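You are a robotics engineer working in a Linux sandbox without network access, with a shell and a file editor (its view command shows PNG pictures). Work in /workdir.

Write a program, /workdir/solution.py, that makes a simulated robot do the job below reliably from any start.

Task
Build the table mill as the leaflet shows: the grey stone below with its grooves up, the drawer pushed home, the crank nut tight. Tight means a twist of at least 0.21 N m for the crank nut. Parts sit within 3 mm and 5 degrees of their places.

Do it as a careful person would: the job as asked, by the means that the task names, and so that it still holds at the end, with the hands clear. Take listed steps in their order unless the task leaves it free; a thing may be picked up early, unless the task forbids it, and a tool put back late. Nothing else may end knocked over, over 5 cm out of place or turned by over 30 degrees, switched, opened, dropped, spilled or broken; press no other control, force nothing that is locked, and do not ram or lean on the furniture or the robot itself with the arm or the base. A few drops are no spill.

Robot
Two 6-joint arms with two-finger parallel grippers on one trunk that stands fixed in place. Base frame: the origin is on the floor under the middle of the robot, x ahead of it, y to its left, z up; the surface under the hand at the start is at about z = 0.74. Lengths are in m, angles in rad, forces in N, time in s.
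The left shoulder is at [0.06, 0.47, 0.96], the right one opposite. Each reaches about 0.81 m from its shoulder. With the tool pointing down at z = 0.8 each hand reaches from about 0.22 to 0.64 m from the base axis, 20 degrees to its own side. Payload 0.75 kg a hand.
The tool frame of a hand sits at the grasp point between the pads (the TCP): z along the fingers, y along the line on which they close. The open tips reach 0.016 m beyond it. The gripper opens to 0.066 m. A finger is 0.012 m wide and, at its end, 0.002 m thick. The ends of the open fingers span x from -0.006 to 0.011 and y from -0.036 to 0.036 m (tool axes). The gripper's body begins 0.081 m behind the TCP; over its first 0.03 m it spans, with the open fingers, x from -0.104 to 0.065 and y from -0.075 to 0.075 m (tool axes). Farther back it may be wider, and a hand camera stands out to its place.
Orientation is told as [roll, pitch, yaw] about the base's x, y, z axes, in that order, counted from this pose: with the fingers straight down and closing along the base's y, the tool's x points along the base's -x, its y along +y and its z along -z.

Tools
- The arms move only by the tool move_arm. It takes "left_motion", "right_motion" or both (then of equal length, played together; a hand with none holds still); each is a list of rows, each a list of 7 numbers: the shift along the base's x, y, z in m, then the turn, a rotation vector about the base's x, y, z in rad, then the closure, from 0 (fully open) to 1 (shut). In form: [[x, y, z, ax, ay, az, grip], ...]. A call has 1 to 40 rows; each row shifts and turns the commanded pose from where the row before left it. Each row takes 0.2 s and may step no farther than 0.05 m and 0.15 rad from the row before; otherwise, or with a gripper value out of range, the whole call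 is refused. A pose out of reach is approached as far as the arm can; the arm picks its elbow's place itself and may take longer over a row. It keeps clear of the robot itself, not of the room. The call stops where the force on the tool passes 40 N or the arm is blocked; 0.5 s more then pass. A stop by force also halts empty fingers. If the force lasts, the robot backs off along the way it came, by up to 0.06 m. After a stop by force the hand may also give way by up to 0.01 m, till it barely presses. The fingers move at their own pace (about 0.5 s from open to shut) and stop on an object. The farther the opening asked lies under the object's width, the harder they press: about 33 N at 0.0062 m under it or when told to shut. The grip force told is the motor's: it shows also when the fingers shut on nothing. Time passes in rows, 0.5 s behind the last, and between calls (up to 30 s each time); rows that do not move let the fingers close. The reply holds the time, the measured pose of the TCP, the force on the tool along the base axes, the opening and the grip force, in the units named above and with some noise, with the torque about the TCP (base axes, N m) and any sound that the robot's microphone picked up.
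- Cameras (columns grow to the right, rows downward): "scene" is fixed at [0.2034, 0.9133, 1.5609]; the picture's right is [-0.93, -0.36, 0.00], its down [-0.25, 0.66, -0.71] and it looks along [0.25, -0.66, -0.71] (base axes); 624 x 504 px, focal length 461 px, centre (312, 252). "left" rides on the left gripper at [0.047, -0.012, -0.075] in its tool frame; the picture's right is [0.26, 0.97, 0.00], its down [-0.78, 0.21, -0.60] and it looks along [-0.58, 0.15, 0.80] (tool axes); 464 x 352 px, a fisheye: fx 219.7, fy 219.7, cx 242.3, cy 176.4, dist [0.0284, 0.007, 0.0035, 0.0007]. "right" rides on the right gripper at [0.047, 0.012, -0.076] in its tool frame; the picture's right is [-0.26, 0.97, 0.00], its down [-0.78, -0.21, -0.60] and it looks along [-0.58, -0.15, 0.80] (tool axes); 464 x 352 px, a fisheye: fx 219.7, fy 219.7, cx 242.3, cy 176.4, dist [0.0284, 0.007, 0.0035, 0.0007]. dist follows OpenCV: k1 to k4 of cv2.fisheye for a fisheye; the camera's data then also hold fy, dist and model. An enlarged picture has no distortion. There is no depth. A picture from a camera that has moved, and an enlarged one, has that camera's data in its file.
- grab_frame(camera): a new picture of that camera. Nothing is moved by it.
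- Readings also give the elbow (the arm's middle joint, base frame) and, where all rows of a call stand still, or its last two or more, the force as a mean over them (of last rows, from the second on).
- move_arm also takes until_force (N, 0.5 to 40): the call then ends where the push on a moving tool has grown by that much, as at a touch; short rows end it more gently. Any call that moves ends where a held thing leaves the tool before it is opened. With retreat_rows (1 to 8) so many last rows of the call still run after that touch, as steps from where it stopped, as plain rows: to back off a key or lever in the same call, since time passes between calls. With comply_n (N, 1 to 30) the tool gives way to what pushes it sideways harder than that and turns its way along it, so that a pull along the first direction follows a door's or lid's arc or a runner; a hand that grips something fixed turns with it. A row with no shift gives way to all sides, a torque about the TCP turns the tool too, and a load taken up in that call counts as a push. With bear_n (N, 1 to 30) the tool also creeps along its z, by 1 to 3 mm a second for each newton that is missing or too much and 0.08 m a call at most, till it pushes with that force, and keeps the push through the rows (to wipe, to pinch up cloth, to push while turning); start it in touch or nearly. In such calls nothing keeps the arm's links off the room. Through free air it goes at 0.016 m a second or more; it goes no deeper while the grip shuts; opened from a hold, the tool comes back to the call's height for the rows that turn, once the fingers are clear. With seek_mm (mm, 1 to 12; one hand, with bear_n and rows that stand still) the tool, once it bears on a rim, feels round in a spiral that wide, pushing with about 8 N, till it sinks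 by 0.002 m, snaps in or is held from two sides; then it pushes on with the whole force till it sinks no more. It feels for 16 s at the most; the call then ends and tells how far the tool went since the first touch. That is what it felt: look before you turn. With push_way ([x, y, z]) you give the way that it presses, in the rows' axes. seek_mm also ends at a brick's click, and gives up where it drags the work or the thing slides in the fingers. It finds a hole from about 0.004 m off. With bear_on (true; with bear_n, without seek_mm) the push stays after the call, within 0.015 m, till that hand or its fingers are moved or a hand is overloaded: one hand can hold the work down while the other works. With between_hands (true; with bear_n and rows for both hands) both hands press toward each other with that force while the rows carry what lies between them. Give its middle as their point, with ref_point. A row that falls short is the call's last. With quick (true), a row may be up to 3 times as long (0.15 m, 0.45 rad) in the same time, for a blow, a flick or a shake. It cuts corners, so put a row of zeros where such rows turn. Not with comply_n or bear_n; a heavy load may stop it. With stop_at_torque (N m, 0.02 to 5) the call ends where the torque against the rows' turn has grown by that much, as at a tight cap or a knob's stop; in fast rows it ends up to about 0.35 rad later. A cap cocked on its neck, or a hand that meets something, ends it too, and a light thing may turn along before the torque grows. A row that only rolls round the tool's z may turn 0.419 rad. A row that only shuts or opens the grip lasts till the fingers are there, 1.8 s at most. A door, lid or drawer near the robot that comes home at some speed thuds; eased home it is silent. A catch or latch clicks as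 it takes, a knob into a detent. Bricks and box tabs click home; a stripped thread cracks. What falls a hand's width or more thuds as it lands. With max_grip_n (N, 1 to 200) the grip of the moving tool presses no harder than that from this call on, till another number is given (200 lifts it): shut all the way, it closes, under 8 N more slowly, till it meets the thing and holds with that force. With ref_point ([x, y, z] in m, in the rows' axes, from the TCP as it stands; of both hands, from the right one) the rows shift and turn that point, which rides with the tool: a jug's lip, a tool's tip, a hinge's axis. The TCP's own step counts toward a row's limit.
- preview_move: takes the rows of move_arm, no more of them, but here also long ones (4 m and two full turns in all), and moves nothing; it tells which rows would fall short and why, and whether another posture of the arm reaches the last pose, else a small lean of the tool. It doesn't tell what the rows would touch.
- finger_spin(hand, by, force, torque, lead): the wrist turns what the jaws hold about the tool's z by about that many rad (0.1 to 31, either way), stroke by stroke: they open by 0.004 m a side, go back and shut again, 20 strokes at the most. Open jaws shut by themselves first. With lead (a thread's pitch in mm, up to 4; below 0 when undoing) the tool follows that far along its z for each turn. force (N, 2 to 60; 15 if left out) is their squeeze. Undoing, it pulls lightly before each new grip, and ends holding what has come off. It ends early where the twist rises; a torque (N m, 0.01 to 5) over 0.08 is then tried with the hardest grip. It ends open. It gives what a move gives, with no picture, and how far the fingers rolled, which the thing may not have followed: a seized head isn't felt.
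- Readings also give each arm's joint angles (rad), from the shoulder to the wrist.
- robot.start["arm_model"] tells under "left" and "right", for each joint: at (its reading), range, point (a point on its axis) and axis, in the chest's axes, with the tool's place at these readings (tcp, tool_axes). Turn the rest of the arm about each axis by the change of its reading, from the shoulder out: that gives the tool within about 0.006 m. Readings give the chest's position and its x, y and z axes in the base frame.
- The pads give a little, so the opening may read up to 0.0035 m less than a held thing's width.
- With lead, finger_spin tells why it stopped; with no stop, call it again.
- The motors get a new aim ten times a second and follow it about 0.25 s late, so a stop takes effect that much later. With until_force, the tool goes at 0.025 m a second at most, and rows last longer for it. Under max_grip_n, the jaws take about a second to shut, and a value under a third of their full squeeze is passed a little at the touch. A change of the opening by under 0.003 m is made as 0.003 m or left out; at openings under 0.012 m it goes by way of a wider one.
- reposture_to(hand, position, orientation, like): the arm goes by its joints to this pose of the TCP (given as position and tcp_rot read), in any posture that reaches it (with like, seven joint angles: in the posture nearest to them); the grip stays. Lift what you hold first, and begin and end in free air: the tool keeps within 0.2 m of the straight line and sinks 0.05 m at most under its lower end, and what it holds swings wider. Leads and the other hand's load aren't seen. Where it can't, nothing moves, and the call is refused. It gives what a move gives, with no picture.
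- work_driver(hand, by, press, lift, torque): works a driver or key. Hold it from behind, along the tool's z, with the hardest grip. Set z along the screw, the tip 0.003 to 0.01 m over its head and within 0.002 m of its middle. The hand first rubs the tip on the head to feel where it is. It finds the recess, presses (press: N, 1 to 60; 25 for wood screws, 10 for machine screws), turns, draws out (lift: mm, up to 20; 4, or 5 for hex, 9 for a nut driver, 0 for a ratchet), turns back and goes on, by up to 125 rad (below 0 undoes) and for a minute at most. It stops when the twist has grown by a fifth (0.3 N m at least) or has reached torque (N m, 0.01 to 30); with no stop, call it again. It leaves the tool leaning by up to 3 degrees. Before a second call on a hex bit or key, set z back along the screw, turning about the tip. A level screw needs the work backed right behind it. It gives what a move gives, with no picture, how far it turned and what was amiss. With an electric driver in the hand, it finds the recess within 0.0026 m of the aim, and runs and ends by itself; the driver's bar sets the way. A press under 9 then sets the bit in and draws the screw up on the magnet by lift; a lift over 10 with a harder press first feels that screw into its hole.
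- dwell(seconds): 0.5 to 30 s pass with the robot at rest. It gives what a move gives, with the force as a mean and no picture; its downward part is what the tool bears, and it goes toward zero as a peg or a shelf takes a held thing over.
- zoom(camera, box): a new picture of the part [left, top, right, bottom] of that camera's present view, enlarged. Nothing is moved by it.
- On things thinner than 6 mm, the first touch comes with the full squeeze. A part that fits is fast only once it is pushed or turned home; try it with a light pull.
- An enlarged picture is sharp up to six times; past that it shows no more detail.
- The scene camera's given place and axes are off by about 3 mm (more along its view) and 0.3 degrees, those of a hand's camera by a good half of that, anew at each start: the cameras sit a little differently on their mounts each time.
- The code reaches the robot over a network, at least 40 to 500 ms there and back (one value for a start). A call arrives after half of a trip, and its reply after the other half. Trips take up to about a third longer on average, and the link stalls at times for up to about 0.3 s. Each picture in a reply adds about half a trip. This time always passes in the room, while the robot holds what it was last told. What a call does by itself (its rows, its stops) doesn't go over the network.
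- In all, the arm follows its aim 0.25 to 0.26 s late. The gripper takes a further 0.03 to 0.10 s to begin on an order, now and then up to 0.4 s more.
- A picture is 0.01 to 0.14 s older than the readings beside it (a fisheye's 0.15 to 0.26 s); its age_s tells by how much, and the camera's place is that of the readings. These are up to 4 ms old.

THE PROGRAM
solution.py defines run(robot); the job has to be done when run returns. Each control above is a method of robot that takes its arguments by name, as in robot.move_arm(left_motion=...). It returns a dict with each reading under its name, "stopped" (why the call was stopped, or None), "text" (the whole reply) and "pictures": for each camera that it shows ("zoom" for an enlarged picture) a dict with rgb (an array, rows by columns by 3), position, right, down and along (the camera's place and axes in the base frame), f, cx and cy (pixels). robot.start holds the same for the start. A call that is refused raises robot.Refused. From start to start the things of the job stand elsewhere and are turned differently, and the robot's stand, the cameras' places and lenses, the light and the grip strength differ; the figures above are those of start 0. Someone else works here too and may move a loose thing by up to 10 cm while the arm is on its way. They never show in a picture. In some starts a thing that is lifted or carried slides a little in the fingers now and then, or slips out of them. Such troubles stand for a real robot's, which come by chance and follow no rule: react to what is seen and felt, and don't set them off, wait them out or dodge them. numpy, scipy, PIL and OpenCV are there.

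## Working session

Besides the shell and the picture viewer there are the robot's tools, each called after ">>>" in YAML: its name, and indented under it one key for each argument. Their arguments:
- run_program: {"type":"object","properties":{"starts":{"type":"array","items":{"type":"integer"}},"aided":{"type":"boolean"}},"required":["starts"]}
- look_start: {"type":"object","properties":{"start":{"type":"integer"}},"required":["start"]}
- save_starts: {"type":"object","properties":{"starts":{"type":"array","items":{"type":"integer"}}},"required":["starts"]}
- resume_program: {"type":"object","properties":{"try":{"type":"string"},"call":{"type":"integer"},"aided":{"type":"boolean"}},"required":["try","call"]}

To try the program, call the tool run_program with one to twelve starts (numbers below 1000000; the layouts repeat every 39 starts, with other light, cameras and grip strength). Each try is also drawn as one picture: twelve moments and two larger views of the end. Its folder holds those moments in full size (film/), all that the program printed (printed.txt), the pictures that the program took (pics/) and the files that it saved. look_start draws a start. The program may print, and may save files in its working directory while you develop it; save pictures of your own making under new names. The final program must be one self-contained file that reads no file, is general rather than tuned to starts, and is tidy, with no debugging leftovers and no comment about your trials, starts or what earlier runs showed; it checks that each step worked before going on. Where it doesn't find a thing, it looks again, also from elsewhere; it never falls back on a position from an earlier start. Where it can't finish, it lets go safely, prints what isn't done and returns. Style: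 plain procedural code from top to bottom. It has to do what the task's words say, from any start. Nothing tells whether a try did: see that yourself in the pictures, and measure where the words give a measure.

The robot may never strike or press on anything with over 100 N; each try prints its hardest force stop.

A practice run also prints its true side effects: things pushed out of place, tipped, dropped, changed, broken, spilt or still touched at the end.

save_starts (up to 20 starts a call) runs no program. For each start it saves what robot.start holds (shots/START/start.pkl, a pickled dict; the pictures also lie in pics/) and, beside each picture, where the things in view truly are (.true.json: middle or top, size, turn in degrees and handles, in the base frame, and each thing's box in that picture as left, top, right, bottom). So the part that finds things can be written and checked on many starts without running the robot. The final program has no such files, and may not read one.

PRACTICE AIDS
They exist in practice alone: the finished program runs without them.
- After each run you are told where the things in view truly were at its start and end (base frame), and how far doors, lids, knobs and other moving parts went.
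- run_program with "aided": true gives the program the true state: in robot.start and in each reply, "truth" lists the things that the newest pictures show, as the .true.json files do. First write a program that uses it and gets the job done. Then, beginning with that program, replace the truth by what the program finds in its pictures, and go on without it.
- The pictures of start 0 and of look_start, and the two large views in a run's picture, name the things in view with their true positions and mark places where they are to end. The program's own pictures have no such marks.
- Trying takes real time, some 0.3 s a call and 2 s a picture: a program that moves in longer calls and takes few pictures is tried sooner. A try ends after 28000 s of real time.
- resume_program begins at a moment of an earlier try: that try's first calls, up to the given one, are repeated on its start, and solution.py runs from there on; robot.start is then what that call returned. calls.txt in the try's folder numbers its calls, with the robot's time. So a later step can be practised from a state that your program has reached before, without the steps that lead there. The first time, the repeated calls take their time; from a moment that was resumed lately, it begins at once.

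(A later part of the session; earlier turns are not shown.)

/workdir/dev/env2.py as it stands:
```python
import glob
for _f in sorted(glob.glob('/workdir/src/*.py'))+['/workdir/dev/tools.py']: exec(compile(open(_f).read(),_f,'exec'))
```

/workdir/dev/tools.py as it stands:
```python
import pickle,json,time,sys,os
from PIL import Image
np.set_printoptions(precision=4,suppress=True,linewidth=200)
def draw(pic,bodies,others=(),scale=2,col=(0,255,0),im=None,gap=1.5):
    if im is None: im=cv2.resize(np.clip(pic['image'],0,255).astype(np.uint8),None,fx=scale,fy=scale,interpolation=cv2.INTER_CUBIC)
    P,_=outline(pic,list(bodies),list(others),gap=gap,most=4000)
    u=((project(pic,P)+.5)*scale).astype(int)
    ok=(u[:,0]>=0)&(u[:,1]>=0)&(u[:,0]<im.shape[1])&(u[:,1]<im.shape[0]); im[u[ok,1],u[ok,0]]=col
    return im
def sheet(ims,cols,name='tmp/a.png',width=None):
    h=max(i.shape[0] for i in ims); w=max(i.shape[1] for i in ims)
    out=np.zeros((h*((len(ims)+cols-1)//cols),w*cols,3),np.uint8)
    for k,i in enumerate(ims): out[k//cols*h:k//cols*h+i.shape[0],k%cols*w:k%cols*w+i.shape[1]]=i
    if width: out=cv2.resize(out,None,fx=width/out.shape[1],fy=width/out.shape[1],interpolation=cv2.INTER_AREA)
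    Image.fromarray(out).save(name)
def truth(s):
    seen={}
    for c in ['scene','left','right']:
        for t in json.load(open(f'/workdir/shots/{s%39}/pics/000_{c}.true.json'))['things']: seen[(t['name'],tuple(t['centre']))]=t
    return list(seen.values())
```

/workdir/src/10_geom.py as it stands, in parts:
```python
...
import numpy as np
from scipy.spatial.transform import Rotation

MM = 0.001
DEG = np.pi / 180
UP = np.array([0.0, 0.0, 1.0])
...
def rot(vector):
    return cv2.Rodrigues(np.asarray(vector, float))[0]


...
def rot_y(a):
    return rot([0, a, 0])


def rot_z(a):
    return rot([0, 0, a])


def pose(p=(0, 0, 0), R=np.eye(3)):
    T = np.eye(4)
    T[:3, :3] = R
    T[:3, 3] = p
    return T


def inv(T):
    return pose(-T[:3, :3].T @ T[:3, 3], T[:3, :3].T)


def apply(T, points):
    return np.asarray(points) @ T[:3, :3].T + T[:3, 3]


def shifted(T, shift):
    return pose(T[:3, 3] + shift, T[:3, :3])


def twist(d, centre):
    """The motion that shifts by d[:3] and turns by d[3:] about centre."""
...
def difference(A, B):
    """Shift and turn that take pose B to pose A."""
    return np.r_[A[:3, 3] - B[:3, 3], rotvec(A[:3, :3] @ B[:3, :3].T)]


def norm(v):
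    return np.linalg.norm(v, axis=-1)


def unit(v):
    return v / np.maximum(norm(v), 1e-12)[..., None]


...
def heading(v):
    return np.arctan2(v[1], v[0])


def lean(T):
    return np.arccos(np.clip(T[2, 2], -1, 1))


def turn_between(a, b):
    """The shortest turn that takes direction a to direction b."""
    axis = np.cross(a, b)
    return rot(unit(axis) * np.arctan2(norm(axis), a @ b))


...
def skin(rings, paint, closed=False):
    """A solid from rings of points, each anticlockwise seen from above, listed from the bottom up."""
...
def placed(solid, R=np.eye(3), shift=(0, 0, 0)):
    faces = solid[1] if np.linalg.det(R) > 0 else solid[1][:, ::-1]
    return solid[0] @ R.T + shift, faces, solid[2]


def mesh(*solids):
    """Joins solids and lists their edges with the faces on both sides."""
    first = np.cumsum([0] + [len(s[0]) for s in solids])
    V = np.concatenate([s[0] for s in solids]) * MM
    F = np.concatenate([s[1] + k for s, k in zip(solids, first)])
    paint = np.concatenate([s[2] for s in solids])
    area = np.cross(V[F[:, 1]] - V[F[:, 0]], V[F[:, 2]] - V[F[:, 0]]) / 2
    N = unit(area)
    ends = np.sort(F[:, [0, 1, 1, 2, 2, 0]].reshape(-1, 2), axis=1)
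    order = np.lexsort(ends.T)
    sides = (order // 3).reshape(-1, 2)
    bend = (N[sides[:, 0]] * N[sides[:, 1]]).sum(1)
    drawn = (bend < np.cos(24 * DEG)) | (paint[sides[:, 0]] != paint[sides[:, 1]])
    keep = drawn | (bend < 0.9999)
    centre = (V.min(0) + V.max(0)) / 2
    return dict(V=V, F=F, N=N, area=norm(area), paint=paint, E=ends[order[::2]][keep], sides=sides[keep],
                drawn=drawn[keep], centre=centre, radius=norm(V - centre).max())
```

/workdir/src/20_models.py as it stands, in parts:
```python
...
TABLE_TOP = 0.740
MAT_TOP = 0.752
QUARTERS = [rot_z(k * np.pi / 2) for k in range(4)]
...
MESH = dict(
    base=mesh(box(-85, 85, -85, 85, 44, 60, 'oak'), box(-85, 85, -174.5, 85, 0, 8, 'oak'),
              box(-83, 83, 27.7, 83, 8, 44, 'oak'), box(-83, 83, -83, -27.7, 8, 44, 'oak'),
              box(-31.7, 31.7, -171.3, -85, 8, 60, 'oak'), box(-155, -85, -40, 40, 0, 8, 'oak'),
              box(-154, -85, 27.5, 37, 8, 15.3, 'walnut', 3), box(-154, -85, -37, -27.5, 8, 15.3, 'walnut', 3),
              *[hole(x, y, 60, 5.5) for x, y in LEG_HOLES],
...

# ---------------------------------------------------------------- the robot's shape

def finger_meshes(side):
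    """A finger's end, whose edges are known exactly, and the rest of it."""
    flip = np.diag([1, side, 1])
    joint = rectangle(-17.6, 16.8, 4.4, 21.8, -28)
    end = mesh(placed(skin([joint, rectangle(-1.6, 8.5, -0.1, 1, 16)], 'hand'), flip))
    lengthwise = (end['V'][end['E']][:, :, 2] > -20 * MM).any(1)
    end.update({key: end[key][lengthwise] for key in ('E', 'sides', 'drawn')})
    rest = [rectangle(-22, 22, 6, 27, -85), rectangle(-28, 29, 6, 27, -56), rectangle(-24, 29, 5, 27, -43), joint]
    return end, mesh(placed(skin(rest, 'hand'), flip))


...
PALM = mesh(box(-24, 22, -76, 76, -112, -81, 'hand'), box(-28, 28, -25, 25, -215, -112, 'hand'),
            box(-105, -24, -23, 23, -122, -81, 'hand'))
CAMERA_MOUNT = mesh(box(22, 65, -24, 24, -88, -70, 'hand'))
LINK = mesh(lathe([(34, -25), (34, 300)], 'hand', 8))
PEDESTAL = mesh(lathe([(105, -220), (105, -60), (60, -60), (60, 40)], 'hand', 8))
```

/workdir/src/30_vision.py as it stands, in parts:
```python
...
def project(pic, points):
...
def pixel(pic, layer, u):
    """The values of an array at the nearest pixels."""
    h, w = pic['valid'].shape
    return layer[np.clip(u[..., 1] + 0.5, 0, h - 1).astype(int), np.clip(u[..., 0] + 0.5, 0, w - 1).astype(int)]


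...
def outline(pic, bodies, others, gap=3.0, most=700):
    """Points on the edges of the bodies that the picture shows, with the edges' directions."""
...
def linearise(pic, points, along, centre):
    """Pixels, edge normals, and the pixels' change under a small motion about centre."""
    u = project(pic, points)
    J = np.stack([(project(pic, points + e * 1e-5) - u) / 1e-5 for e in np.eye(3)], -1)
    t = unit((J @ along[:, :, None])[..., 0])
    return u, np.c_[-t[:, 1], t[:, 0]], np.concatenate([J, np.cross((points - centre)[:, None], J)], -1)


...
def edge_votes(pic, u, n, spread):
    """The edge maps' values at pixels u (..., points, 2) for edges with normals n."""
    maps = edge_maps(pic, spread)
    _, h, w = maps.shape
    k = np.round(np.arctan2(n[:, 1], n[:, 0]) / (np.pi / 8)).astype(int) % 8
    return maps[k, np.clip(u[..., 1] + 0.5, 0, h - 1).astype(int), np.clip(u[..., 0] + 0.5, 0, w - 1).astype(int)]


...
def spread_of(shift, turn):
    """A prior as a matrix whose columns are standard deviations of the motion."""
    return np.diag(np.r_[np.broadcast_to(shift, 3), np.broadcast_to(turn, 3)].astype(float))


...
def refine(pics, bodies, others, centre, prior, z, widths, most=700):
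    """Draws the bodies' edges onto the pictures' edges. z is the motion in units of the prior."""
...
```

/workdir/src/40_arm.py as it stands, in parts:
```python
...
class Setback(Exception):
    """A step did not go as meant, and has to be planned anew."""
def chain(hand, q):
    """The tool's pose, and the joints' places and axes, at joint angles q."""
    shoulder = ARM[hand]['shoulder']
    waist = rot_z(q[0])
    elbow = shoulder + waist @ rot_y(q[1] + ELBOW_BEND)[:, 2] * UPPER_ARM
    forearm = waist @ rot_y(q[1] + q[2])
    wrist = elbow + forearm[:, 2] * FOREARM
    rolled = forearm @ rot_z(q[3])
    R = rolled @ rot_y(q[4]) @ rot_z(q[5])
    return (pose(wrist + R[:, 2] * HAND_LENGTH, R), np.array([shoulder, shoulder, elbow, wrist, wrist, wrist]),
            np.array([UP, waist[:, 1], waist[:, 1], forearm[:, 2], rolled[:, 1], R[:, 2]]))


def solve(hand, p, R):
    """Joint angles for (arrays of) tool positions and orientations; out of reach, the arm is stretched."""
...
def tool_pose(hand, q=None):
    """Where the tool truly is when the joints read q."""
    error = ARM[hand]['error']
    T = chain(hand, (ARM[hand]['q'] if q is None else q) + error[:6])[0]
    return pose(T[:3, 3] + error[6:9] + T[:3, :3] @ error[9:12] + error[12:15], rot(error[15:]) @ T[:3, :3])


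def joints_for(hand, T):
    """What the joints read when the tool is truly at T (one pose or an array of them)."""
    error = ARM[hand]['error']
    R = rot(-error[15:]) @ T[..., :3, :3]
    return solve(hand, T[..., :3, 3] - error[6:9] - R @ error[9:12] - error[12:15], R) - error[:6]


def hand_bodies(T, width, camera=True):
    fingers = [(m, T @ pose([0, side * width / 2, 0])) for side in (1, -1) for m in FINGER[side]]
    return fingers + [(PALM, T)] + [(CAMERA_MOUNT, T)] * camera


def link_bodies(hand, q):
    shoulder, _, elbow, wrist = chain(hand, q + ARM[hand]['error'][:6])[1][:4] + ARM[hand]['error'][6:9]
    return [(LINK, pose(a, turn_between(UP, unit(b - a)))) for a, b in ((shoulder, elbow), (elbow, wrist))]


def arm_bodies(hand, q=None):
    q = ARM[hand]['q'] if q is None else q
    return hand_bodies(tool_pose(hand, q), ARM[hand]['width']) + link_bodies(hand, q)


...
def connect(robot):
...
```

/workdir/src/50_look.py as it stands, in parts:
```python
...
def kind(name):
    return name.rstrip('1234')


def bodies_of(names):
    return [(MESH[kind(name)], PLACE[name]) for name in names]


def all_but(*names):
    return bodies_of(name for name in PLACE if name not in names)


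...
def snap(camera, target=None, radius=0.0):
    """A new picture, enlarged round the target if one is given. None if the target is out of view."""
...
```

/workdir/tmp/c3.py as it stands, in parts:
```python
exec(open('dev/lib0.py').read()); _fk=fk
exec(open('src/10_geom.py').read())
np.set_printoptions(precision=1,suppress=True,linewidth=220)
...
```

```bash
cd /workdir && python3 - <<'EOF'
s=open('src/10_geom.py').read()
s=s.replace("from scipy.spatial.transform","from scipy.spatial import ConvexHull, cKDTree\nfrom scipy.spatial.transform")
s=s.replace('''def shifted(T, shift):
    return pose(T[:3, 3] + shift, T[:3, :3])
''','''def shifted(T, shift):
    T = T.copy()
    T[..., :3, 3] += shift
    return T
''')
s=s.replace("def mesh(*solids):","def mesh(*solids, grain=4):").replace('''"""Joins solids and lists their edges with the faces on both sides."""''','''"""Joins solids and lists their edges with the faces on both sides. grain: how finely it is felt over."""''')
s=s.replace("centre=centre, radius=norm(V - centre).max())","centre=centre, half=V.max(0) - centre, radius=norm(V - centre).max(),\n                mass_centre=np.average(V[F].mean(1), 0, norm(area)), grain=grain * MM)")
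s+='''

def dots(m, spacing):
    """Points spread evenly over a mesh."""
    if spacing not in m:
        rng = np.random.default_rng(0)
        faces = rng.choice(len(m['F']), int(4 * m['area'].sum() / spacing ** 2), p=m['area'] / m['area'].sum())
        inner = (m['V'][m['F'][faces]] * rng.dirichlet([1, 1, 1], len(faces))[..., None]).sum(1)
        rims = [np.linspace(a, b, int(norm(b - a) / spacing) + 2) for a, b in m['V'][m['E'][m['drawn']]]]
        points = np.concatenate(rims + [inner])
        m[spacing] = points[np.unique(np.round(points / spacing) @ [1, 1e3, 1e6], return_index=True)[1]]
    return m[spacing]
'''
open('src/10_geom.py','w').write(s)
s=open('src/20_models.py').read()
s=s.replace("'hand'), flip))\n    lengthwise","'hand'), flip), grain=2)\n    lengthwise").replace("mesh(placed(skin(rest, 'hand'), flip))","mesh(placed(skin(rest, 'hand'), flip), grain=6)")
s=s.replace("-122, -81, 'hand'))","-122, -81, 'hand'), grain=10)").replace("-88, -70, 'hand'))","-88, -70, 'hand'), grain=7)").replace("(34, 300)], 'hand', 8))","(34, 300)], 'hand', 8), grain=20)").replace("(60, 40)], 'hand', 8))","(60, 40)], 'hand', 8), grain=20)")
s=s.replace('''

# ---------------------------------------------------------------- the robot's shape''','''
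# In how many turns about its upright axis a part looks the same; ROUND stands for any.
ROUND = 24
FOLD = dict(drawer=1, bed=ROUND, spindle=ROUND, rynd=ROUND, runner=ROUND, case=8, damsel=ROUND, leg=ROUND, frame=2,
            hopper=4, lid=4, crank=1, nut=6)

# Where the fingers may pinch a part: the middle, the heading of the closing line in degrees (None: upright), the
# width, how far the tips reach past the middle, and a cost for the less firm holds.
PINCHES = dict(
    drawer=[((x, 0, 25), 90, 52, 6, 0.1) for x in (-14, 7, 28)]
    + [((x, y, 26), 90, 4, 6, 0.3) for x in (-5, 18) for y in (-24, 24)]
    + [((x, 0, 28), 0, 4, 5, 0.5) for x in (-23.2, 36.8)],
    bed=[((0, 32, 18), 90, 36, 7, 0)],
    spindle=[((0, 0, z), 90, 10, 7, cost) for z, cost in ((54, 0), (44, 0.2))],
    rynd=[((0, 0, 10), 90, 32, 4.5, 0)],
    runner=[((0, 33, 25), 90, 34, 5.5, 0)],
    case=[((0, 44.5, 68), 90, 37, 7, 0)],
    damsel=[((0, 0, z), 90, 18, 7, cost) for z, cost in ((47, 0), (38, 0.3), (7, 0.5))],
    leg=[((0, 0, z), 90, 17, 9, 0) for z in (35, 50, 65, 80, 95)],
    frame=[((x, 68, 7), 90, 22, 5, abs(x) / 100) for x in (-52, 0, 52)]
    + [((32, y, 7), 0, 12, 5, abs(y) / 150) for y in (-44, 0, 44)] + [((0, 32, 7), 90, 12, 5, 0)],
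    hopper=[((x, 46, 65), 90, 4, 6, abs(x) / 50) for x in (-20, 0, 20)] + [((0, 0, 6), 90, 44, 6, 0.3)],
    lid=[((0, 0, 22), a, 18, 6, 0) for a in range(0, 90, 15)],
    crank=[((0, 0, 9), a, 26, 6, 0) for a in (60, 75, 90, 105, 120)] + [((-33, 0, 8), 90, 33, 5, 1.5)]
    + [((24, 0, 5), 90, 13, 3, 1.0)] + [((53, 0, 30), a, 16, 8, 1 + 2 * np.sin(a * DEG)) for a in range(0, 180, 15)],
    nut=[((0, 0, 13), 90, 26, 5, 0)])


# ---------------------------------------------------------------- the robot's shape''')
open('src/20_models.py','w').write(s)
EOF
cat > src/55_find.py <<'EOF'


# ---------------------------------------------------------------- finding things

def grid(centre, span, spacing):
    steps = np.arange(-span, span + spacing / 2, spacing)
    x, y = np.meshgrid(centre[0] + steps, centre[1] + steps)
    return np.c_[x.ravel(), y.ravel(), np.full(x.size, MAT_TOP)]


def beyond_mat(points):
    """The level way from the mat to each point."""
    m, T = MESH['mat'], PLACE['mat']
    local = apply(inv(T), points) - m['centre']
    return (local - np.clip(local, -m['half'], m['half'])) * [1, 1, 0] @ T[:3, :3].T


def rests(name):
    """The orientations in which a thing can lie on a level top, the upright one first."""
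    m = MESH[kind(name)]
    planes = ConvexHull(m['V']).equations
    feet = m['mass_centre'] - planes[:, :3] * (planes @ np.r_[m['mass_centre'], 1])[:, None]
    steady = (feet @ planes[:, :3].T + planes[:, 3]).max(1) < 1e-6
    downs = [-UP]
    for down in planes[steady, :3]:
        if (twins(name)[:, :3, :3] @ down @ np.transpose(downs)).max() < np.cos(15 * DEG):
            downs.append(down)
    return [turn_between(unit(down + [1e-6, 0, 0]), -UP) for down in downs]


def laid(m, R, spots):
    """Poses of a thing that lies over the spots: on the mat, on the table, or tipped over the mat's edge."""
    V = (m['V'] - m['mass_centre']) @ R.T
    height = -V[:, 2].min()
    out = beyond_mat(spots)
    foot = norm(out)[:, None] + unit(out) @ V[V[:, 2] < 3 * MM - height].T
    off = norm(out) > 0
    tipped = off & (foot.min(1) < 0)
    angle = tipped * np.arcsin((MAT_TOP - TABLE_TOP) / np.maximum(foot.max(1), 0.02))
    tip = Rotation.from_rotvec(np.cross(UP, unit(out)) * angle[:, None]).as_matrix()
    T = np.tile(np.eye(4), (len(spots), 1, 1))
    T[:, :3, :3] = tip @ R
    T[:, :3, 3] = spots - out + (tip @ (out + height * UP - R @ m['mass_centre'])[..., None])[..., 0]
    T[off & ~tipped, 2, 3] -= MAT_TOP - TABLE_TOP
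    return T


def votes(pic, bodies, poses, spacing):
    """How well the picture's edges agree with the bodies (in their own frame) at each of some alike poses."""
    T = poses[len(poses) // 2]
    points, along = outline(dict(pic, robot=[], valid=np.ones((1, 1))), [(m, T @ X) for m, X in bodies], [], 1, 70)
    normals = linearise(pic, points, along, T[:3, 3])[1]
    points = poses[:, :3, :3] @ apply(inv(T), points).T + poses[:, :3, 3:]
    width = 0.6 * spacing * pic['f'] / norm(T[:3, 3] - pic['T'][:3, 3])
    spread = 2 if width < 2.5 else 3 if width < 4 else 5
    return edge_votes(pic, project(pic, points.transpose(0, 2, 1)), normals, spread).mean(1)


def guesses(name, pic, orientations):
    """The likeliest poses of a thing in the area of the table that the picture was taken of."""
    m = MESH[kind(name)]
    spacing = np.clip(m['radius'] / 8, 3 * MM, 7 * MM)
    spots = grid(*pic['area'], spacing)
    found = []
    for R in orientations:
        fold = FOLD[kind(name)] if abs(R[2, 2]) > 0.99 else 1
        turns = 1 if fold == ROUND else int(2 * np.pi / fold * m['radius'] / (1.4 * spacing)) + 1
        for yaw in np.arange(turns) * 2 * np.pi / fold / turns:
            poses = laid(m, rot_z(yaw) @ R, spots)
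            score = votes(pic, [(m, np.eye(4))], poses, spacing)
            for _ in range(4):
                best = score.argmax()
                found.append((score[best], poses[best], pic))
                score[norm(spots - spots[best]) < 0.5 * m['radius']] = -1
    return found


def lying_prior(name, T, shift=3 * MM):
    """How far a thing that lies near T may be from it."""
    m = MESH[kind(name)]
    over_edge = norm(beyond_mat(apply(T, m['V']))).max() > 0.4 * m['radius']
    tilt, height = (0.12, 3 * MM) if over_edge else (0.04, 1.5 * MM) if lean(T) > 0.2 else (0.01, 1 * MM)
    yaw = 0 if FOLD[kind(name)] == ROUND and lean(T) < 0.1 else shift / m['radius']
    return spread_of([shift, shift, height], [tilt, tilt, yaw])


def shows(pic, point):
    return pixel(pic, pic['valid'], project(pic, point)) and norm(point - pic['T'][:3, 3]) < 0.0018 * pic['f']


def judged(name, T, pic, pics):
    """A guess drawn onto the edges: its merit and its pose."""
    m = MESH[kind(name)]
    centre = apply(T, m['centre'])
    fit = refine([pic], [(m, T)], all_but(name), centre, lying_prior(name, T), np.zeros(6), (4, 2.5, 1.5), 200)
    more = [p for p in pics if p is not pic and p['camera'] != pic['camera'] and shows(p, centre)][:3]
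    fit = refine([pic] + more, [(m, T)], all_but(name), centre, lying_prior(name, T), fit['z'], (2, 1), 300)
    T = fit['motion'] @ T
    return fit['score'] * fit['count'] / (fit['count'] + 20), T


def finds(name, pics, upright=True):
    """The best fits of a thing anywhere in the pictures' areas."""
    orientations = rests(name)[:1] if upright else rests(name)[1:]
    found = sorted((g for pic in pics if 'area' in pic for g in guesses(name, pic, orientations)), key=lambda g: -g[0])
    m, kept = MESH[kind(name)], []
    for _, T, pic in found:
        alike = sum(norm(apply(T, m['centre']) - apply(K, m['centre'])) < 0.6 * m['radius'] for K, _ in kept)
        if len(kept) < 12 and alike < 3 and not clashes(name, T):
            kept.append((T, pic))
    return [(*judged(name, T, pic, pics), name) for T, pic in kept]


def clashes(name, T):
    """Whether the thing, at T, would stand where something else is known to be."""
    m = MESH[kind(name)]
    points = apply(T, dots(m, 5 * MM))
    for other, X in all_but(name, 'mat'):
        if norm(apply(X, other['centre']) - apply(T, m['centre'])) < other['radius'] + m['radius']:
            inside = (np.abs(apply(inv(X), points) - other['centre']) < other['half'] - 4 * MM).all(1)
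            if inside.any() and np.mean(tree(other).query(apply(inv(X), points[inside]))[0] < 9 * MM) * inside.mean() > 0.3:
                return True
    return False


def accept(found, least):
    """Takes the best fits that don't get in each other's way."""
    for score, T, name in sorted(found, key=lambda f: -f[0]):
        if score > least and name not in PLACE and not clashes(name, T):
            PLACE[name] = T


def find_base():
    """Finds the base with its mat and stands, and sets the scene camera right by them."""
    pic = snap('scene')
    kit = dict(base=np.eye(4), mat=np.eye(4), rack=pose([-0.175, -0.395, 0]), block=pose([-0.175, 0.365, 0]))
    bodies = [(MESH[name], X) for name, X in kit.items()]
    spots = grid([0.55, 0.05], 0.3, 8 * MM)
    fits = []
    for yaw in np.arange(-9, 10, 1.5) * DEG:
        poses = shifted(np.tile(pose(R=rot_z(yaw)), (len(spots), 1, 1)), spots)
        score = votes(pic, bodies, poses, 10 * MM) + votes(pic, bodies[:1], poses, 10 * MM)
        for T in poses[np.argsort(-score)[:2]]:
            fit = refine([pic], [(m, T @ X) for m, X in bodies], [], T[:3, 3],
                         spread_of([0.01, 0.01, 0.002], [0.004, 0.004, 0.02]), np.zeros(6), (4, 2, 1))
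            fits.append((fit['score'], fit['motion'] @ T))
    score, T = max(fits, key=lambda f: f[0])
    level = pose([*T[:2, 3], MAT_TOP], rot_z(heading(T[:3, 0])))
    if score > 0.25:
        PLACE.update({name: level @ X for name, X in kit.items()})
        RIG['scene']['T'] = level @ inv(T) @ RIG['scene']['T']
    return score > 0.25


def scene_tile(centre, span=0.135):
    pic = snap('scene', np.r_[centre[:2], MAT_TOP + 0.02], span + 0.075)
    return [] if pic is None else [dict(pic, area=(centre, span))]


def scene_tiles():
    """Enlarged pictures of the mat and of the table round it."""
    return [pic for x in (-0.165, 0.105) for y in (-0.445, -0.175, 0.095, 0.365)
            for pic in scene_tile(apply(PLACE['base'], [x, y, 0]))]


def calibrate_scene(pics):
    fit = refine(pics, bodies_of(FIXTURES), all_but(*FIXTURES), PLACE['base'][:3, 3], spread_of(0.003, 0.005),
                 np.zeros(6), (3, 2, 1, 1))
    RIG['scene']['T'] = inv(fit['motion']) @ RIG['scene']['T']
    for pic in pics:
        pic['T'] = RIG['scene']['T']
EOF
cat > src/60_plan.py <<'EOF'


# ---------------------------------------------------------------- room and reach

LEAST = np.array([-2.2, -1.2, 0.50, -2.6, 0.15, -2.95])
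MOST = np.array([2.2, 1.19, 2.85, 2.6, 2.12, 2.95])
EASE = np.array([0.2, 0.1, 0.15, 0.3, 0.12, 0.15])      # how far from its limits a joint is at ease
BACK_OFF = 0.045


def tree(m):
    if 'tree' not in m:
        m['tree'] = cKDTree(dots(m, 0.375 * m['grain']))
    return m['tree']


def gap(moving, fixed, most=0.012, floor=False):
    """The least distance, up to most, between two lists of bodies, and with floor also to the table and mat."""
    points = [apply(T, dots(m, m['grain'])) for m, T in moving]
    sizes = [np.full(len(p), 0.4 * m['grain'] - 0.5 * MM) for p, (m, _) in zip(points, moving)]
    centres = np.array([apply(T, m['centre']) for m, T in moving])
    radii = np.array([m['radius'] for m, _ in moving])
    if floor:
        for p, size in zip(points, sizes):
            if p[:, 2].min() < MAT_TOP + most + size[0]:
                under = np.hypot(p[:, 2] - MAT_TOP, norm(beyond_mat(p)))
                most = min(most, np.minimum(under, p[:, 2] - TABLE_TOP).min() - size[0])
    for m, T in fixed:
        near = np.nonzero(norm(centres - apply(T, m['centre'])) < radii + m['radius'] + most)[0]
        if len(near) and most > 0:
            p = (np.concatenate([points[i] for i in near]) - T[:3, 3]) @ T[:3, :3]
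            size = np.concatenate([sizes[i] for i in near])
            close = (np.abs(p - m['centre']) - m['half']).max(1) < most + size
            if close.any():
                distance = tree(m).query(p[close], distance_upper_bound=most + size[close].max())[0]
                most = min(most, (distance - size[close]).min())
    return most


def fixed_bodies(*but):
    return all_but('mat', *but) + [(PEDESTAL, pose(arm['shoulder'])) for arm in ARM.values()]


def strain(hand, T):
    """How awkward it is for the arm to hold each pose; infinite where it can't."""
    q = joints_for(hand, T)
    room = np.minimum(q - LEAST, MOST - q)
    cost = 5 * np.exp(-np.abs(room) / EASE).sum(-1) + 0.1 * q[..., 3] ** 2 + 0.02 * q[..., 5] ** 2
    return np.where((room > 0).all(-1), cost, np.inf)


def cheapest(costs, check, tries):
    """The option with the least sum of its cost and of what check(index) adds, which is dear to ask.
    check returns a cost and a result; so does this."""
    best = np.inf, None
    for i in np.argsort(costs, axis=None)[:tries]:
        if costs.flat[i] >= best[0] - 0.15:
            break
        more, result = check(*np.unravel_index(i, costs.shape))
        if costs.flat[i] + more < best[0]:
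            best = costs.flat[i] + more, result
    return best


def tightness(distance):
    return 6 * np.exp(-distance / (2.5 * MM)) if distance > 1.2 * MM else np.inf


# ---------------------------------------------------------------- grasps

def twins(name):
    """The turns that leave a part looking the same."""
    fold = FOLD[kind(name)]
    return np.array([pose(R=rot_z(2 * np.pi * k / fold)) for k in range(fold)])


def jaw_range(points, side, half):
    """How far in and out one finger can go from this half opening, and how far up it it first touches."""
    x, y, up = points[:, 0] / MM, side * points[:, 1] / MM, 16 - points[:, 2] / MM
    on = (up > 0) & (up < 97) & (x > np.maximum(-1.6 - 0.365 * up, -28)) & (x < np.minimum(8.5 + 0.22 * up, 29))
    inner, outer = y[on] - np.minimum(0.1 * up[on], 6), y[on] - np.minimum(1 + 0.47 * up[on], 27)
    within = outer < half
    if not within.any():
        return np.inf, 0, 0
    first = np.where(within, inner, -np.inf).argmax()
    return inner[first], outer[~within].min(initial=33), up[on][first]


def grasps(name):
    """The ways to hold a part: the tool's pose in the part's frame, the width, the opening, and a cost."""
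    m = MESH[kind(name)]
    if 'grasps' in m:
        return m['grasps']
    found = []
    for centre, heading_, width, depth, cost in PINCHES[kind(name)]:
        centre = np.array(centre) * MM
        points = tree(m).data[norm(tree(m).data - centre) < 0.105]
        y = rot_z(heading_ * DEG)[:, 0]
        for angle in np.arange(-180, 180, 7.5) * DEG:
            for closing in (y, -y):
                z = rot(y * angle) @ -UP
                G = pose(centre, np.c_[np.cross(closing, z), closing, z]) @ pose([-3 * MM, 0, (depth - 16) * MM])
                local = apply(inv(G), points)
                (a, a_out, a_up), (b, b_out, b_up) = [jaw_range(local, side, width / 2 + 3) for side in (1, -1)]
                spare = min(a_out - a, b_out - b)
                if abs(a + b - width) > 3.5 or max(a_up, b_up) > 26 or spare < 3.5:
                    continue
                G = G @ pose([0, (a - b) / 2 * MM, 0])
                opening = (a + b + 2 * min(0.55 * spare if spare < 12 else spare, 7)) * MM
                if gap(hand_bodies(G, opening)[4:], [(m, np.eye(4))]) > 4 * MM:
                    found.append((G, (a + b) * MM, opening, cost + 4 * np.exp(-spare / 3)))
    m['grasps'] = dict(zip(('G', 'width', 'opening', 'cost'), map(np.array, zip(*found))))
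    return m['grasps']


def tilt_cost(name, T):
    heavy = kind(name) in ('bed', 'runner', 'case')
    return (3.0 if heavy else 1.0) * np.arccos(np.clip(-T[..., 2, 2], -1, 1)) ** 2


def over_floor(T):
    """Whether the hand, roughly, stays over the table at each pose."""
    corners = np.array([(x, y, z) for x, z in ((3, 16), (65, -70), (-105, -81), (0, -81)) for y in (-1, 1)]) * MM
    corners[:, 1] *= np.repeat([2, 24, 23, 76], 2)
    return (T[..., 2, :3] @ corners.T).min(-1) + T[..., 2, 3] > TABLE_TOP + 1 * MM


def hold_costs(hand, name, T, rise):
    """The cost of holding the part with the tool at each pose, and that much higher."""
    cost = np.maximum(strain(hand, T), strain(hand, shifted(T, rise * UP))) + tilt_cost(name, T)
    return np.where(over_floor(T), cost, np.inf)


def way_out(hand, T, opening, part, others):
    """The best way for the open hand to leave T or come to it: a cost for its narrowness, and the shift."""
    fore = link_bodies(hand, joints_for(hand, T))[1:]
    here = gap(hand_bodies(T, opening) + fore, others, floor=True)
    best = np.inf, None
    for away in (unit(UP - T[:3, 2]), UP, -T[:3, 2]):
        cost = tightness(here) + 0.3 * strain(hand, shifted(T, away * BACK_OFF))
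        least, near = here, 2.5 * MM
        for share in (0.15, 0.4, 0.7, 1):
            if cost < best[0] - 0.2:
                bodies = hand_bodies(shifted(T, away * share * BACK_OFF), opening)
                least, near = gap(bodies, others, least, True), gap(bodies, [part], near)
                cost = (tightness(least) + tightness(near + 1 * MM) - tightness(3.5 * MM)
                        + 0.3 * strain(hand, shifted(T, away * BACK_OFF)))
        if cost < best[0] - 0.2 and gap(bodies, [part]) > 5 * MM:
            best = cost, away * BACK_OFF
    return best


def plan_setting(hand, name, in_hand, opening, seats, rise):
    """How the hand, holding the part so, can lower it from that high onto one of the seats, and leave."""
    T = seats @ inv(in_hand)
    others = fixed_bodies(name)

    def check(k):
        cost, away = way_out(hand, T[k], opening, (MESH[kind(name)], seats[k]), others)
        if cost < np.inf:
            cost += tightness(min(gap(hand_bodies(shifted(T[k], share * rise * UP), opening), others)
                                  for share in (0.3, 0.65, 1))) / 2
        return cost, dict(seat=seats[k], away=away)

    return cheapest(hold_costs(hand, name, T, rise), check, 8)


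def finishing(name, seats, rise):
    """For each hand and grasp, the cost of setting the part on a seat: a lower bound, and a way to ask exactly."""
    g = grasps(name)
    bound = {hand: hold_costs(hand, name, seats[:, None] @ g['G'], rise).min(0) + g['cost'] for hand in ARM}
    known = {}

    def exactly(hand, i):
        if (hand, i) not in known:
            known[hand, i] = plan_setting(hand, name, inv(g['G'][i]), g['opening'][i], seats, rise)[0] + g['cost'][i]
        return known[hand, i]

    return bound, exactly


def plan_taking(hand, name, i, at, others):
    """How the hand can take the part, which lies at that pose, with grasp i."""
    g = grasps(name)
    T = at @ twins(name) @ g['G'][i]

    def check(k):
        cost, away = way_out(hand, T[k], g['opening'][i], (MESH[kind(name)], at), others)
        return cost, dict(hand=hand, G=inv(at) @ T[k], width=g['width'][i], opening=g['opening'][i], away=away)

    return cheapest(hold_costs(hand, name, T, 0.04), check, 10)


def taking_bounds(hand, name, at):
    """Lower bounds of plan_taking's cost for poses of the part (first axes) and grasps (last axis)."""
    T = at[..., None, None, :, :] @ (twins(name)[:, None] @ grasps(name)['G'])
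    return hold_costs(hand, name, T, 0.04).min(-2)


def plan_direct(name, at, finish, tries=60):
    """The best way to take the part so that the same hand can set it in its place."""
    bound, exactly = finish
    hands, others = list(ARM), fixed_bodies(name)
    costs = np.array([taking_bounds(hand, name, at) + bound[hand] for hand in hands])

    def check(h, i):
        cost, taking = plan_taking(hands[h], name, i, at, others)
        return cost + (exactly(hands[h], i) if taking else 0) - costs[h, i], taking

    return cheapest(costs, check, tries)


def plan_handover(giver, name, in_hand, opening, finish):
    """Where in the air the other hand can take the part over so that it can then set it in its place."""
    bound, exactly = finish
    taker, g, m = OTHER[giver], grasps(name), MESH[kind(name)]
    useful = [i for i in np.argsort(bound[taker])[:70] if bound[taker][i] < bound[taker].min() + 3]
    if not useful:
        return np.inf, None
    side = 1 if giver == 'left' else -1
    tools = np.array([pose([x, side * y, z], rot_z(side * az * DEG) @ rot_y(-tilt * DEG) @ TOOL_DOWN @ rot_z(roll * DEG))
                      for x, y, z in ((0.30, 0.04, 1.0), (0.36, 0.06, 1.04)) for az in (-110, -85, -60, -35)
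                      for tilt in (15, 40, 65) for roll in range(0, 360, 45)])
    giving = strain(giver, tools) + 0.5 * np.array([lean(T @ in_hand) for T in tools]) ** 2
    holds = (twins(name)[::2 if FOLD[kind(name)] == ROUND else 1, None] @ g['G'][useful]).reshape(-1, 4, 4)
    which = np.tile(useful, len(holds) // len(useful))
    own = hand_bodies(inv(in_hand), opening)
    backs = np.array([[0, 0, -20], [0, 0, -95], [-75, 0, -100], [0, 60, -95], [0, -60, -95]]) * MM
    apart = norm((holds[:, None, :3, :3] @ backs[..., None])[..., None, :, 0] + holds[:, None, None, :3, 3]
                 - apply(inv(in_hand), backs)).min((1, 2))
    crowding = np.where(apart > 0.04, 8 * np.exp(-apart / 0.04), np.inf)
    costs = giving[:, None] + strain(taker, (tools @ in_hand)[:, None] @ holds) + bound[taker][which] + crowding
    others, between = fixed_bodies(name), {}

    def check(t, k):
        i, at = which[k], tools[t] @ in_hand
        if k not in between:
            between[k] = min(gap(hand_bodies(holds[k] @ pose([0, 0, -back]), g['opening'][i]), own, 0.04)
                             for back in (0, 0.02))
        if between[k] < 0.012 or exactly(taker, i) == np.inf:
            return np.inf, None
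        T = at @ holds[k]
        first = hand_bodies(tools[t], opening) + link_bodies(giver, joints_for(giver, tools[t]))[1:]
        second = hand_bodies(T, g['opening'][i]) + link_bodies(taker, joints_for(taker, T))[1:]
        if gap(first + second + [(m, at)], others, 0.04, True) < 0.035:
            return np.inf, None
        coming, away = way_out(taker, T, g['opening'][i], (m, at), first)
        leaving, back = way_out(giver, tools[t], opening, (m, at), second)
        cost = coming + leaving + exactly(taker, i) - bound[taker][i] + 8 * np.exp(-between[k] / 0.012)
        return cost, dict(tool=tools[t], back=back, taking=dict(hand=taker, G=holds[k], width=g['width'][i],
                                                                opening=g['opening'][i], away=away))

    costs[costs > np.partition(costs, 2, axis=0)[2]] = np.inf
    return cheapest(costs, check, 300)


def plan_staging(hand, name, in_hand, opening, finish):
    """Where on the mat the hand can put the part down so that it can be taken anew and set in its place."""
    m = MESH[kind(name)]
    spots = grid(apply(PLACE['mat'], [-0.07, -0.1, 0]), 0.42, 0.03)
    reach = norm(m['V'][:, :2] - m['mass_centre'][:2]).max()
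    rim = np.array([R[:, 0] for R in QUARTERS]) * reach * 0.8
    spots = spots[norm(beyond_mat(spots[:, None] + rim)).max(1) == 0]
    others = fixed_bodies(name)
    taken = cKDTree(np.concatenate([apply(T, dots(body, 8 * MM)) for body, T in others])[:, :2])
    room = taken.query(spots[:, :2])[0] - reach
    spots, room = spots[room > 0.005], room[room > 0.005]
    if kind(name) in ('leg', 'spindle') or not len(spots):
        return np.inf, None
    seats = np.array([laid(m, rot_z(yaw * DEG), spots) for yaw in range(0, 360, 30)])
    setting = hold_costs(hand, name, seats @ inv(in_hand), 0.04) + 3 * np.exp(-room / 0.015)
    best = np.argsort(setting, axis=0)[:2]
    seats = np.take_along_axis(seats, best[..., None, None], 0).reshape(-1, 4, 4)
    setting = np.take_along_axis(setting, best, 0).ravel()
    bounds = np.array([min((taking_bounds(h, name, seat) + finish[0][h]).min() for h in ARM) if cost < 8 else np.inf
                       for seat, cost in zip(seats, setting)])

    def check(k):
        cost, plan = plan_setting(hand, name, in_hand, opening, seats[k:k + 1], 0.04)
        if plan:
            cost += plan_direct(name, seats[k], finish, 20)[0] - bounds[k]
        return cost - hold_costs(hand, name, seats[k] @ inv(in_hand), 0.04), plan

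    return cheapest(setting + bounds, check, 6)


def plan_passing(hand, name, in_hand, opening, finish):
    """The better of handing the part over and of putting it down for a new grasp."""
    cost, plan = plan_handover(hand, name, in_hand, opening, finish)
    if cost > 8:
        staged, staging = plan_staging(hand, name, in_hand, opening, finish)
        if staged < cost:
            return staged, staging
    return cost, plan


def plan_fetching(name, seats, rise):
    """How to take the part from where it lies: for one hand's work if that is easy enough, else to pass it on."""
    finish = finishing(name, seats, rise)
    best = plan_direct(name, PLACE[name], finish)
    if best[0] < 9:
        return best
    hands, others, g = list(ARM), fixed_bodies(name), grasps(name)
    costs = np.array([taking_bounds(hand, name, PLACE[name]) + g['cost'] for hand in hands])
    costs += 0.8 * np.random.default_rng(0).random(costs.shape)
    asked = 0
    for h, i in zip(*np.unravel_index(np.argsort(costs, axis=None)[:80], costs.shape)):
        if costs[h, i] + 4 > best[0] or asked >= (5 if best[1] else 12):
            break
        cost, taking = plan_taking(hands[h], name, i, PLACE[name], others)
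        if cost + 4 < best[0]:
            cost += g['cost'][i] + plan_passing(hands[h], name, inv(taking['G']), taking['opening'], finish)[0] + 1
            asked += 1
            if cost < best[0]:
                best = cost, taking
    return best


# ---------------------------------------------------------------- ways through the air

def load_bodies(hand, q):
    """What of the arm can run into things, with the part that it holds."""
    arm = ARM[hand]
    T = tool_pose(hand, q)
    held = [(MESH[kind(arm['held'])], T @ arm['in_hand'])] if arm['held'] else []
    return hand_bodies(T, arm['width']) + link_bodies(hand, q)[1:] + held


def stretch(hand, a, b):
    """About how far any point of the hand goes between two postures."""
    way = difference(chain(hand, a)[0], chain(hand, b)[0])
    return max(norm(way[:3]) + 0.12 * norm(way[3:]), 0.12 * np.abs(a - b).max())


def plan_way(hand, goal):
    """Postures through which the arm gets to the goal clear of everything."""
    start = ARM[hand]['q']
    others = fixed_bodies(ARM[hand]['held']) + arm_bodies(OTHER[hand])
    ends = [(q, gap(load_bodies(hand, q), others, 0.03, True)) for q in (start, goal)]

    def clear(a, b):
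        shares = np.linspace(0, 1, int(stretch(hand, a, b) / 0.015) + 2)[1:]
        for share in np.random.default_rng(0).permutation(shares):
            q = a + share * (b - a)
            need = min(0.028, *[0.8 * room - 1 * MM + 0.25 * stretch(hand, q, end) for end, room in ends])
            if need > 0 and gap(load_bodies(hand, q), others, need, True) < need:
                return False
        return True

    def drawn_back(q, up, back):
        T = chain(hand, q)[0]
        for pull in np.arange(back, back + 0.2, 0.02):
            drawn = solve(hand, T[:3, 3] + up * UP - pull * rot_z(q[0])[:, 0], T[:3, :3])
            if drawn[2] > min(q[2], 0.7):
                break
        return np.clip(drawn, np.minimum(LEAST, q), np.maximum(MOST, q))

    if clear(start, goal):
        return [goal]
    shifts = [(up, back) for up in (0, 0.03, 0.07, 0.12, 0.18, 0.25) for back in (0, 0.06, 0.14)]
    rng = np.random.default_rng(0)
    for attempt in range(3):
        sides = []
        for end in (start, goal):
            vias = [drawn_back(end, *s) + attempt * rng.normal(size=6) * [0.15, 0.05, 0.05, 0.1, 0.1, 0.2]
                    for s in shifts]
            sides.append([q for q in vias if q[2] > 0.4 and clear(end, q)])
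        pairs = sorted(((a, b) for a in sides[0] for b in sides[1]),
                       key=lambda p: stretch(hand, start, p[0]) + stretch(hand, *p) + stretch(hand, p[1], goal))
        for a, b in pairs:
            if clear(a, b):
                return [a, b, goal]
    raise Setback(f'no clear way for the {hand} arm')
EOF
cat > dev/mock.py <<'EOF'
exec(open('/workdir/dev/env2.py').read())
NAME={'flour drawer':'drawer','bed stone':'bed','mill spindle':'spindle','iron rynd':'rynd','runner stone':'runner','stone case':'case','brass damsel':'damsel','turned leg':'leg','hopper frame':'frame','mill hopper':'hopper','hopper lid':'lid','crank handle':'crank','crank nut':'nut'}
YAW0={'drawer':90,'frame':90}
class Fake: pass
def load_start(s):
    r=Fake(); r.start=pickle.load(open(f'/workdir/shots/{s}/start.pkl','rb')); PLACE.clear(); connect(r); return r
def true_places(s):
    ts=truth(s); sp=[t for t in ts if t['name']=='mill spindle'][0]['centre']; off=np.r_[sp[0]-.35,sp[1]-.52,0]
    B=pose(np.array([.525,.155,.752])+off)
    out=dict(base=B,mat=B,rack=B@pose([-.175,-.395,0]),block=B@pose([-.175,.365,0]))
    keep=dict(PLACE); PLACE.update(out)
    for k in range(4): out[f'leg{k+1}']=out['rack']@pose([0,.075-.05*k,0])
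    for t in ts:
        n=NAME[t['name']]
        if n=='leg': continue
        m=MESH[n]; R=rot_z((t['yaw']+YAW0.get(n,0))*DEG)
        if t['tilt']>45: R=R@min(rests(n),key=lambda R:abs(np.degrees(np.arccos(R[2,2]))-t['tilt']))
        c=np.r_[t['centre'][:2],.752]+R@(m['mass_centre']-m['centre'])*[1,1,0]
        out[n]=laid(m,R,c[None])[0] if t['tilt'] else pose(np.r_[t['centre'][:2],.752]-R@(m['centre']*[1,1,0]),R)
    PLACE.clear(); PLACE.update(keep)
    return out
EOF
cat > tmp/t1.py <<'EOF'
exec(open('dev/mock.py').read())
load_start(0); PLACE.update(true_places(0))
for n in FOLD:
    t=time.time(); g=grasps(n); 
    tl=np.degrees(np.arccos(-g['G'][:,2,2]))
    print(n,len(g['G']),'w',np.round([g['width'].min()*1e3,g['width'].max()*1e3],1),'open',np.round([(g['opening']-g['width']).min()*1e3,(g['opening']-g['width']).max()*1e3],1),'tilt',tl.min().round(),tl.max().round(),'rests',[round(np.degrees(np.arccos(R[2,2]))) for R in rests(n)],round(time.time()-t,1))
for n in ('bed','runner','case'):
    g=grasps(n); print(n,np.c_[np.degrees(np.arctan2(g['G'][:,0,2]*g['G'][:,1,1],-g['G'][:,2,2])),g['width']*1e3,g['opening']*1e3,g['cost']][g['G'][:,1,1]>0].round(1).T)
EOF
export OMP_NUM_THREADS=1 OPENBLAS_NUM_THREADS=1; python3 tmp/t1.py
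```

```text
drawer 422 w [ 3.8 52. ] open [ 3.9 14. ] tilt 0.0 180.0 rests [0, 79, 79, 90, 90, 180, 90, 90] 0.3
bed 8 w [37.7 39.1] open [12.9 14. ] tilt 0.0 15.0 rests [0, 90, 180] 0.1
spindle 192 w [8.7 9.9] open [14. 14.] tilt 0.0 180.0 rests [0, 90, 180] 0.0
rynd 44 w [31.5 31.9] open [14. 14.] tilt 0.0 82.0 rests [0, 180] 0.0
runner 12 w [34.1 36.1] open [14. 14.] tilt 0.0 23.0 rests [0, 90, 180] 0.1
case 22 w [36.7 38.3] open [14. 14.] tilt 0.0 180.0 rests [0, 90, 180] 0.1
damsel 288 w [16.6 18.7] open [14. 14.] tilt 0.0 180.0 rests [0, 91, 180] 0.1
leg 428 w [15.  17.2] open [14. 14.] tilt 0.0 180.0 rests [0, 90, 180] 0.1
frame 280 w [11.8 22. ] open [ 5.5 14. ] tilt 0.0 180.0 rests [0, 90, 90, 180] 0.2
hopper 123 w [ 3.9 44. ] open [ 4.4 14. ] tilt 0.0 180.0 rests [0, 69, 180] 0.2
lid 240 w [16.9 17.9] open [14. 14.] tilt 0.0 75.0 rests [0, 162, 90, 180] 0.2
crank 1100 w [12.9 36.4] open [ 5.1 14. ] tilt 0.0 180.0 rests [0, 160, 145, 145, 90, 90, 90, 90, 90] 0.4
nut 96 w [26.6 27.2] open [14. 14.] tilt 0.0 180.0 rests [0, 54, 47, 90, 180] 0.0
bed [[15.   7.5  0.  -7.5]
 [39.1 37.7 37.8 38.5]
 [52.  51.7 51.8 52.5]
 [ 0.1  0.   0.1  0.1]]
runner [[ 22.5  15.    7.5   0.   -7.5 -15. ]
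 [ 35.9  34.6  34.6  34.1  34.7  36.1]
 [ 49.9  48.6  48.6  48.1  48.7  50.1]
 [  0.    0.    0.    0.    0.    0. ]]
case [[180.  172.5 165.   30.   22.5  15.    7.5   0.   -7.5 -15.  -22.5]
 [ 36.8  36.9  36.9  38.1  36.9  36.8  36.7  36.7  36.7  36.8  38.3]
 [ 50.8  50.9  50.9  52.1  50.9  50.8  50.7  50.7  50.7  50.8  52.3]
 [  0.    0.    0.    0.    0.    0.    0.    0.    0.    0.    0. ]]
```

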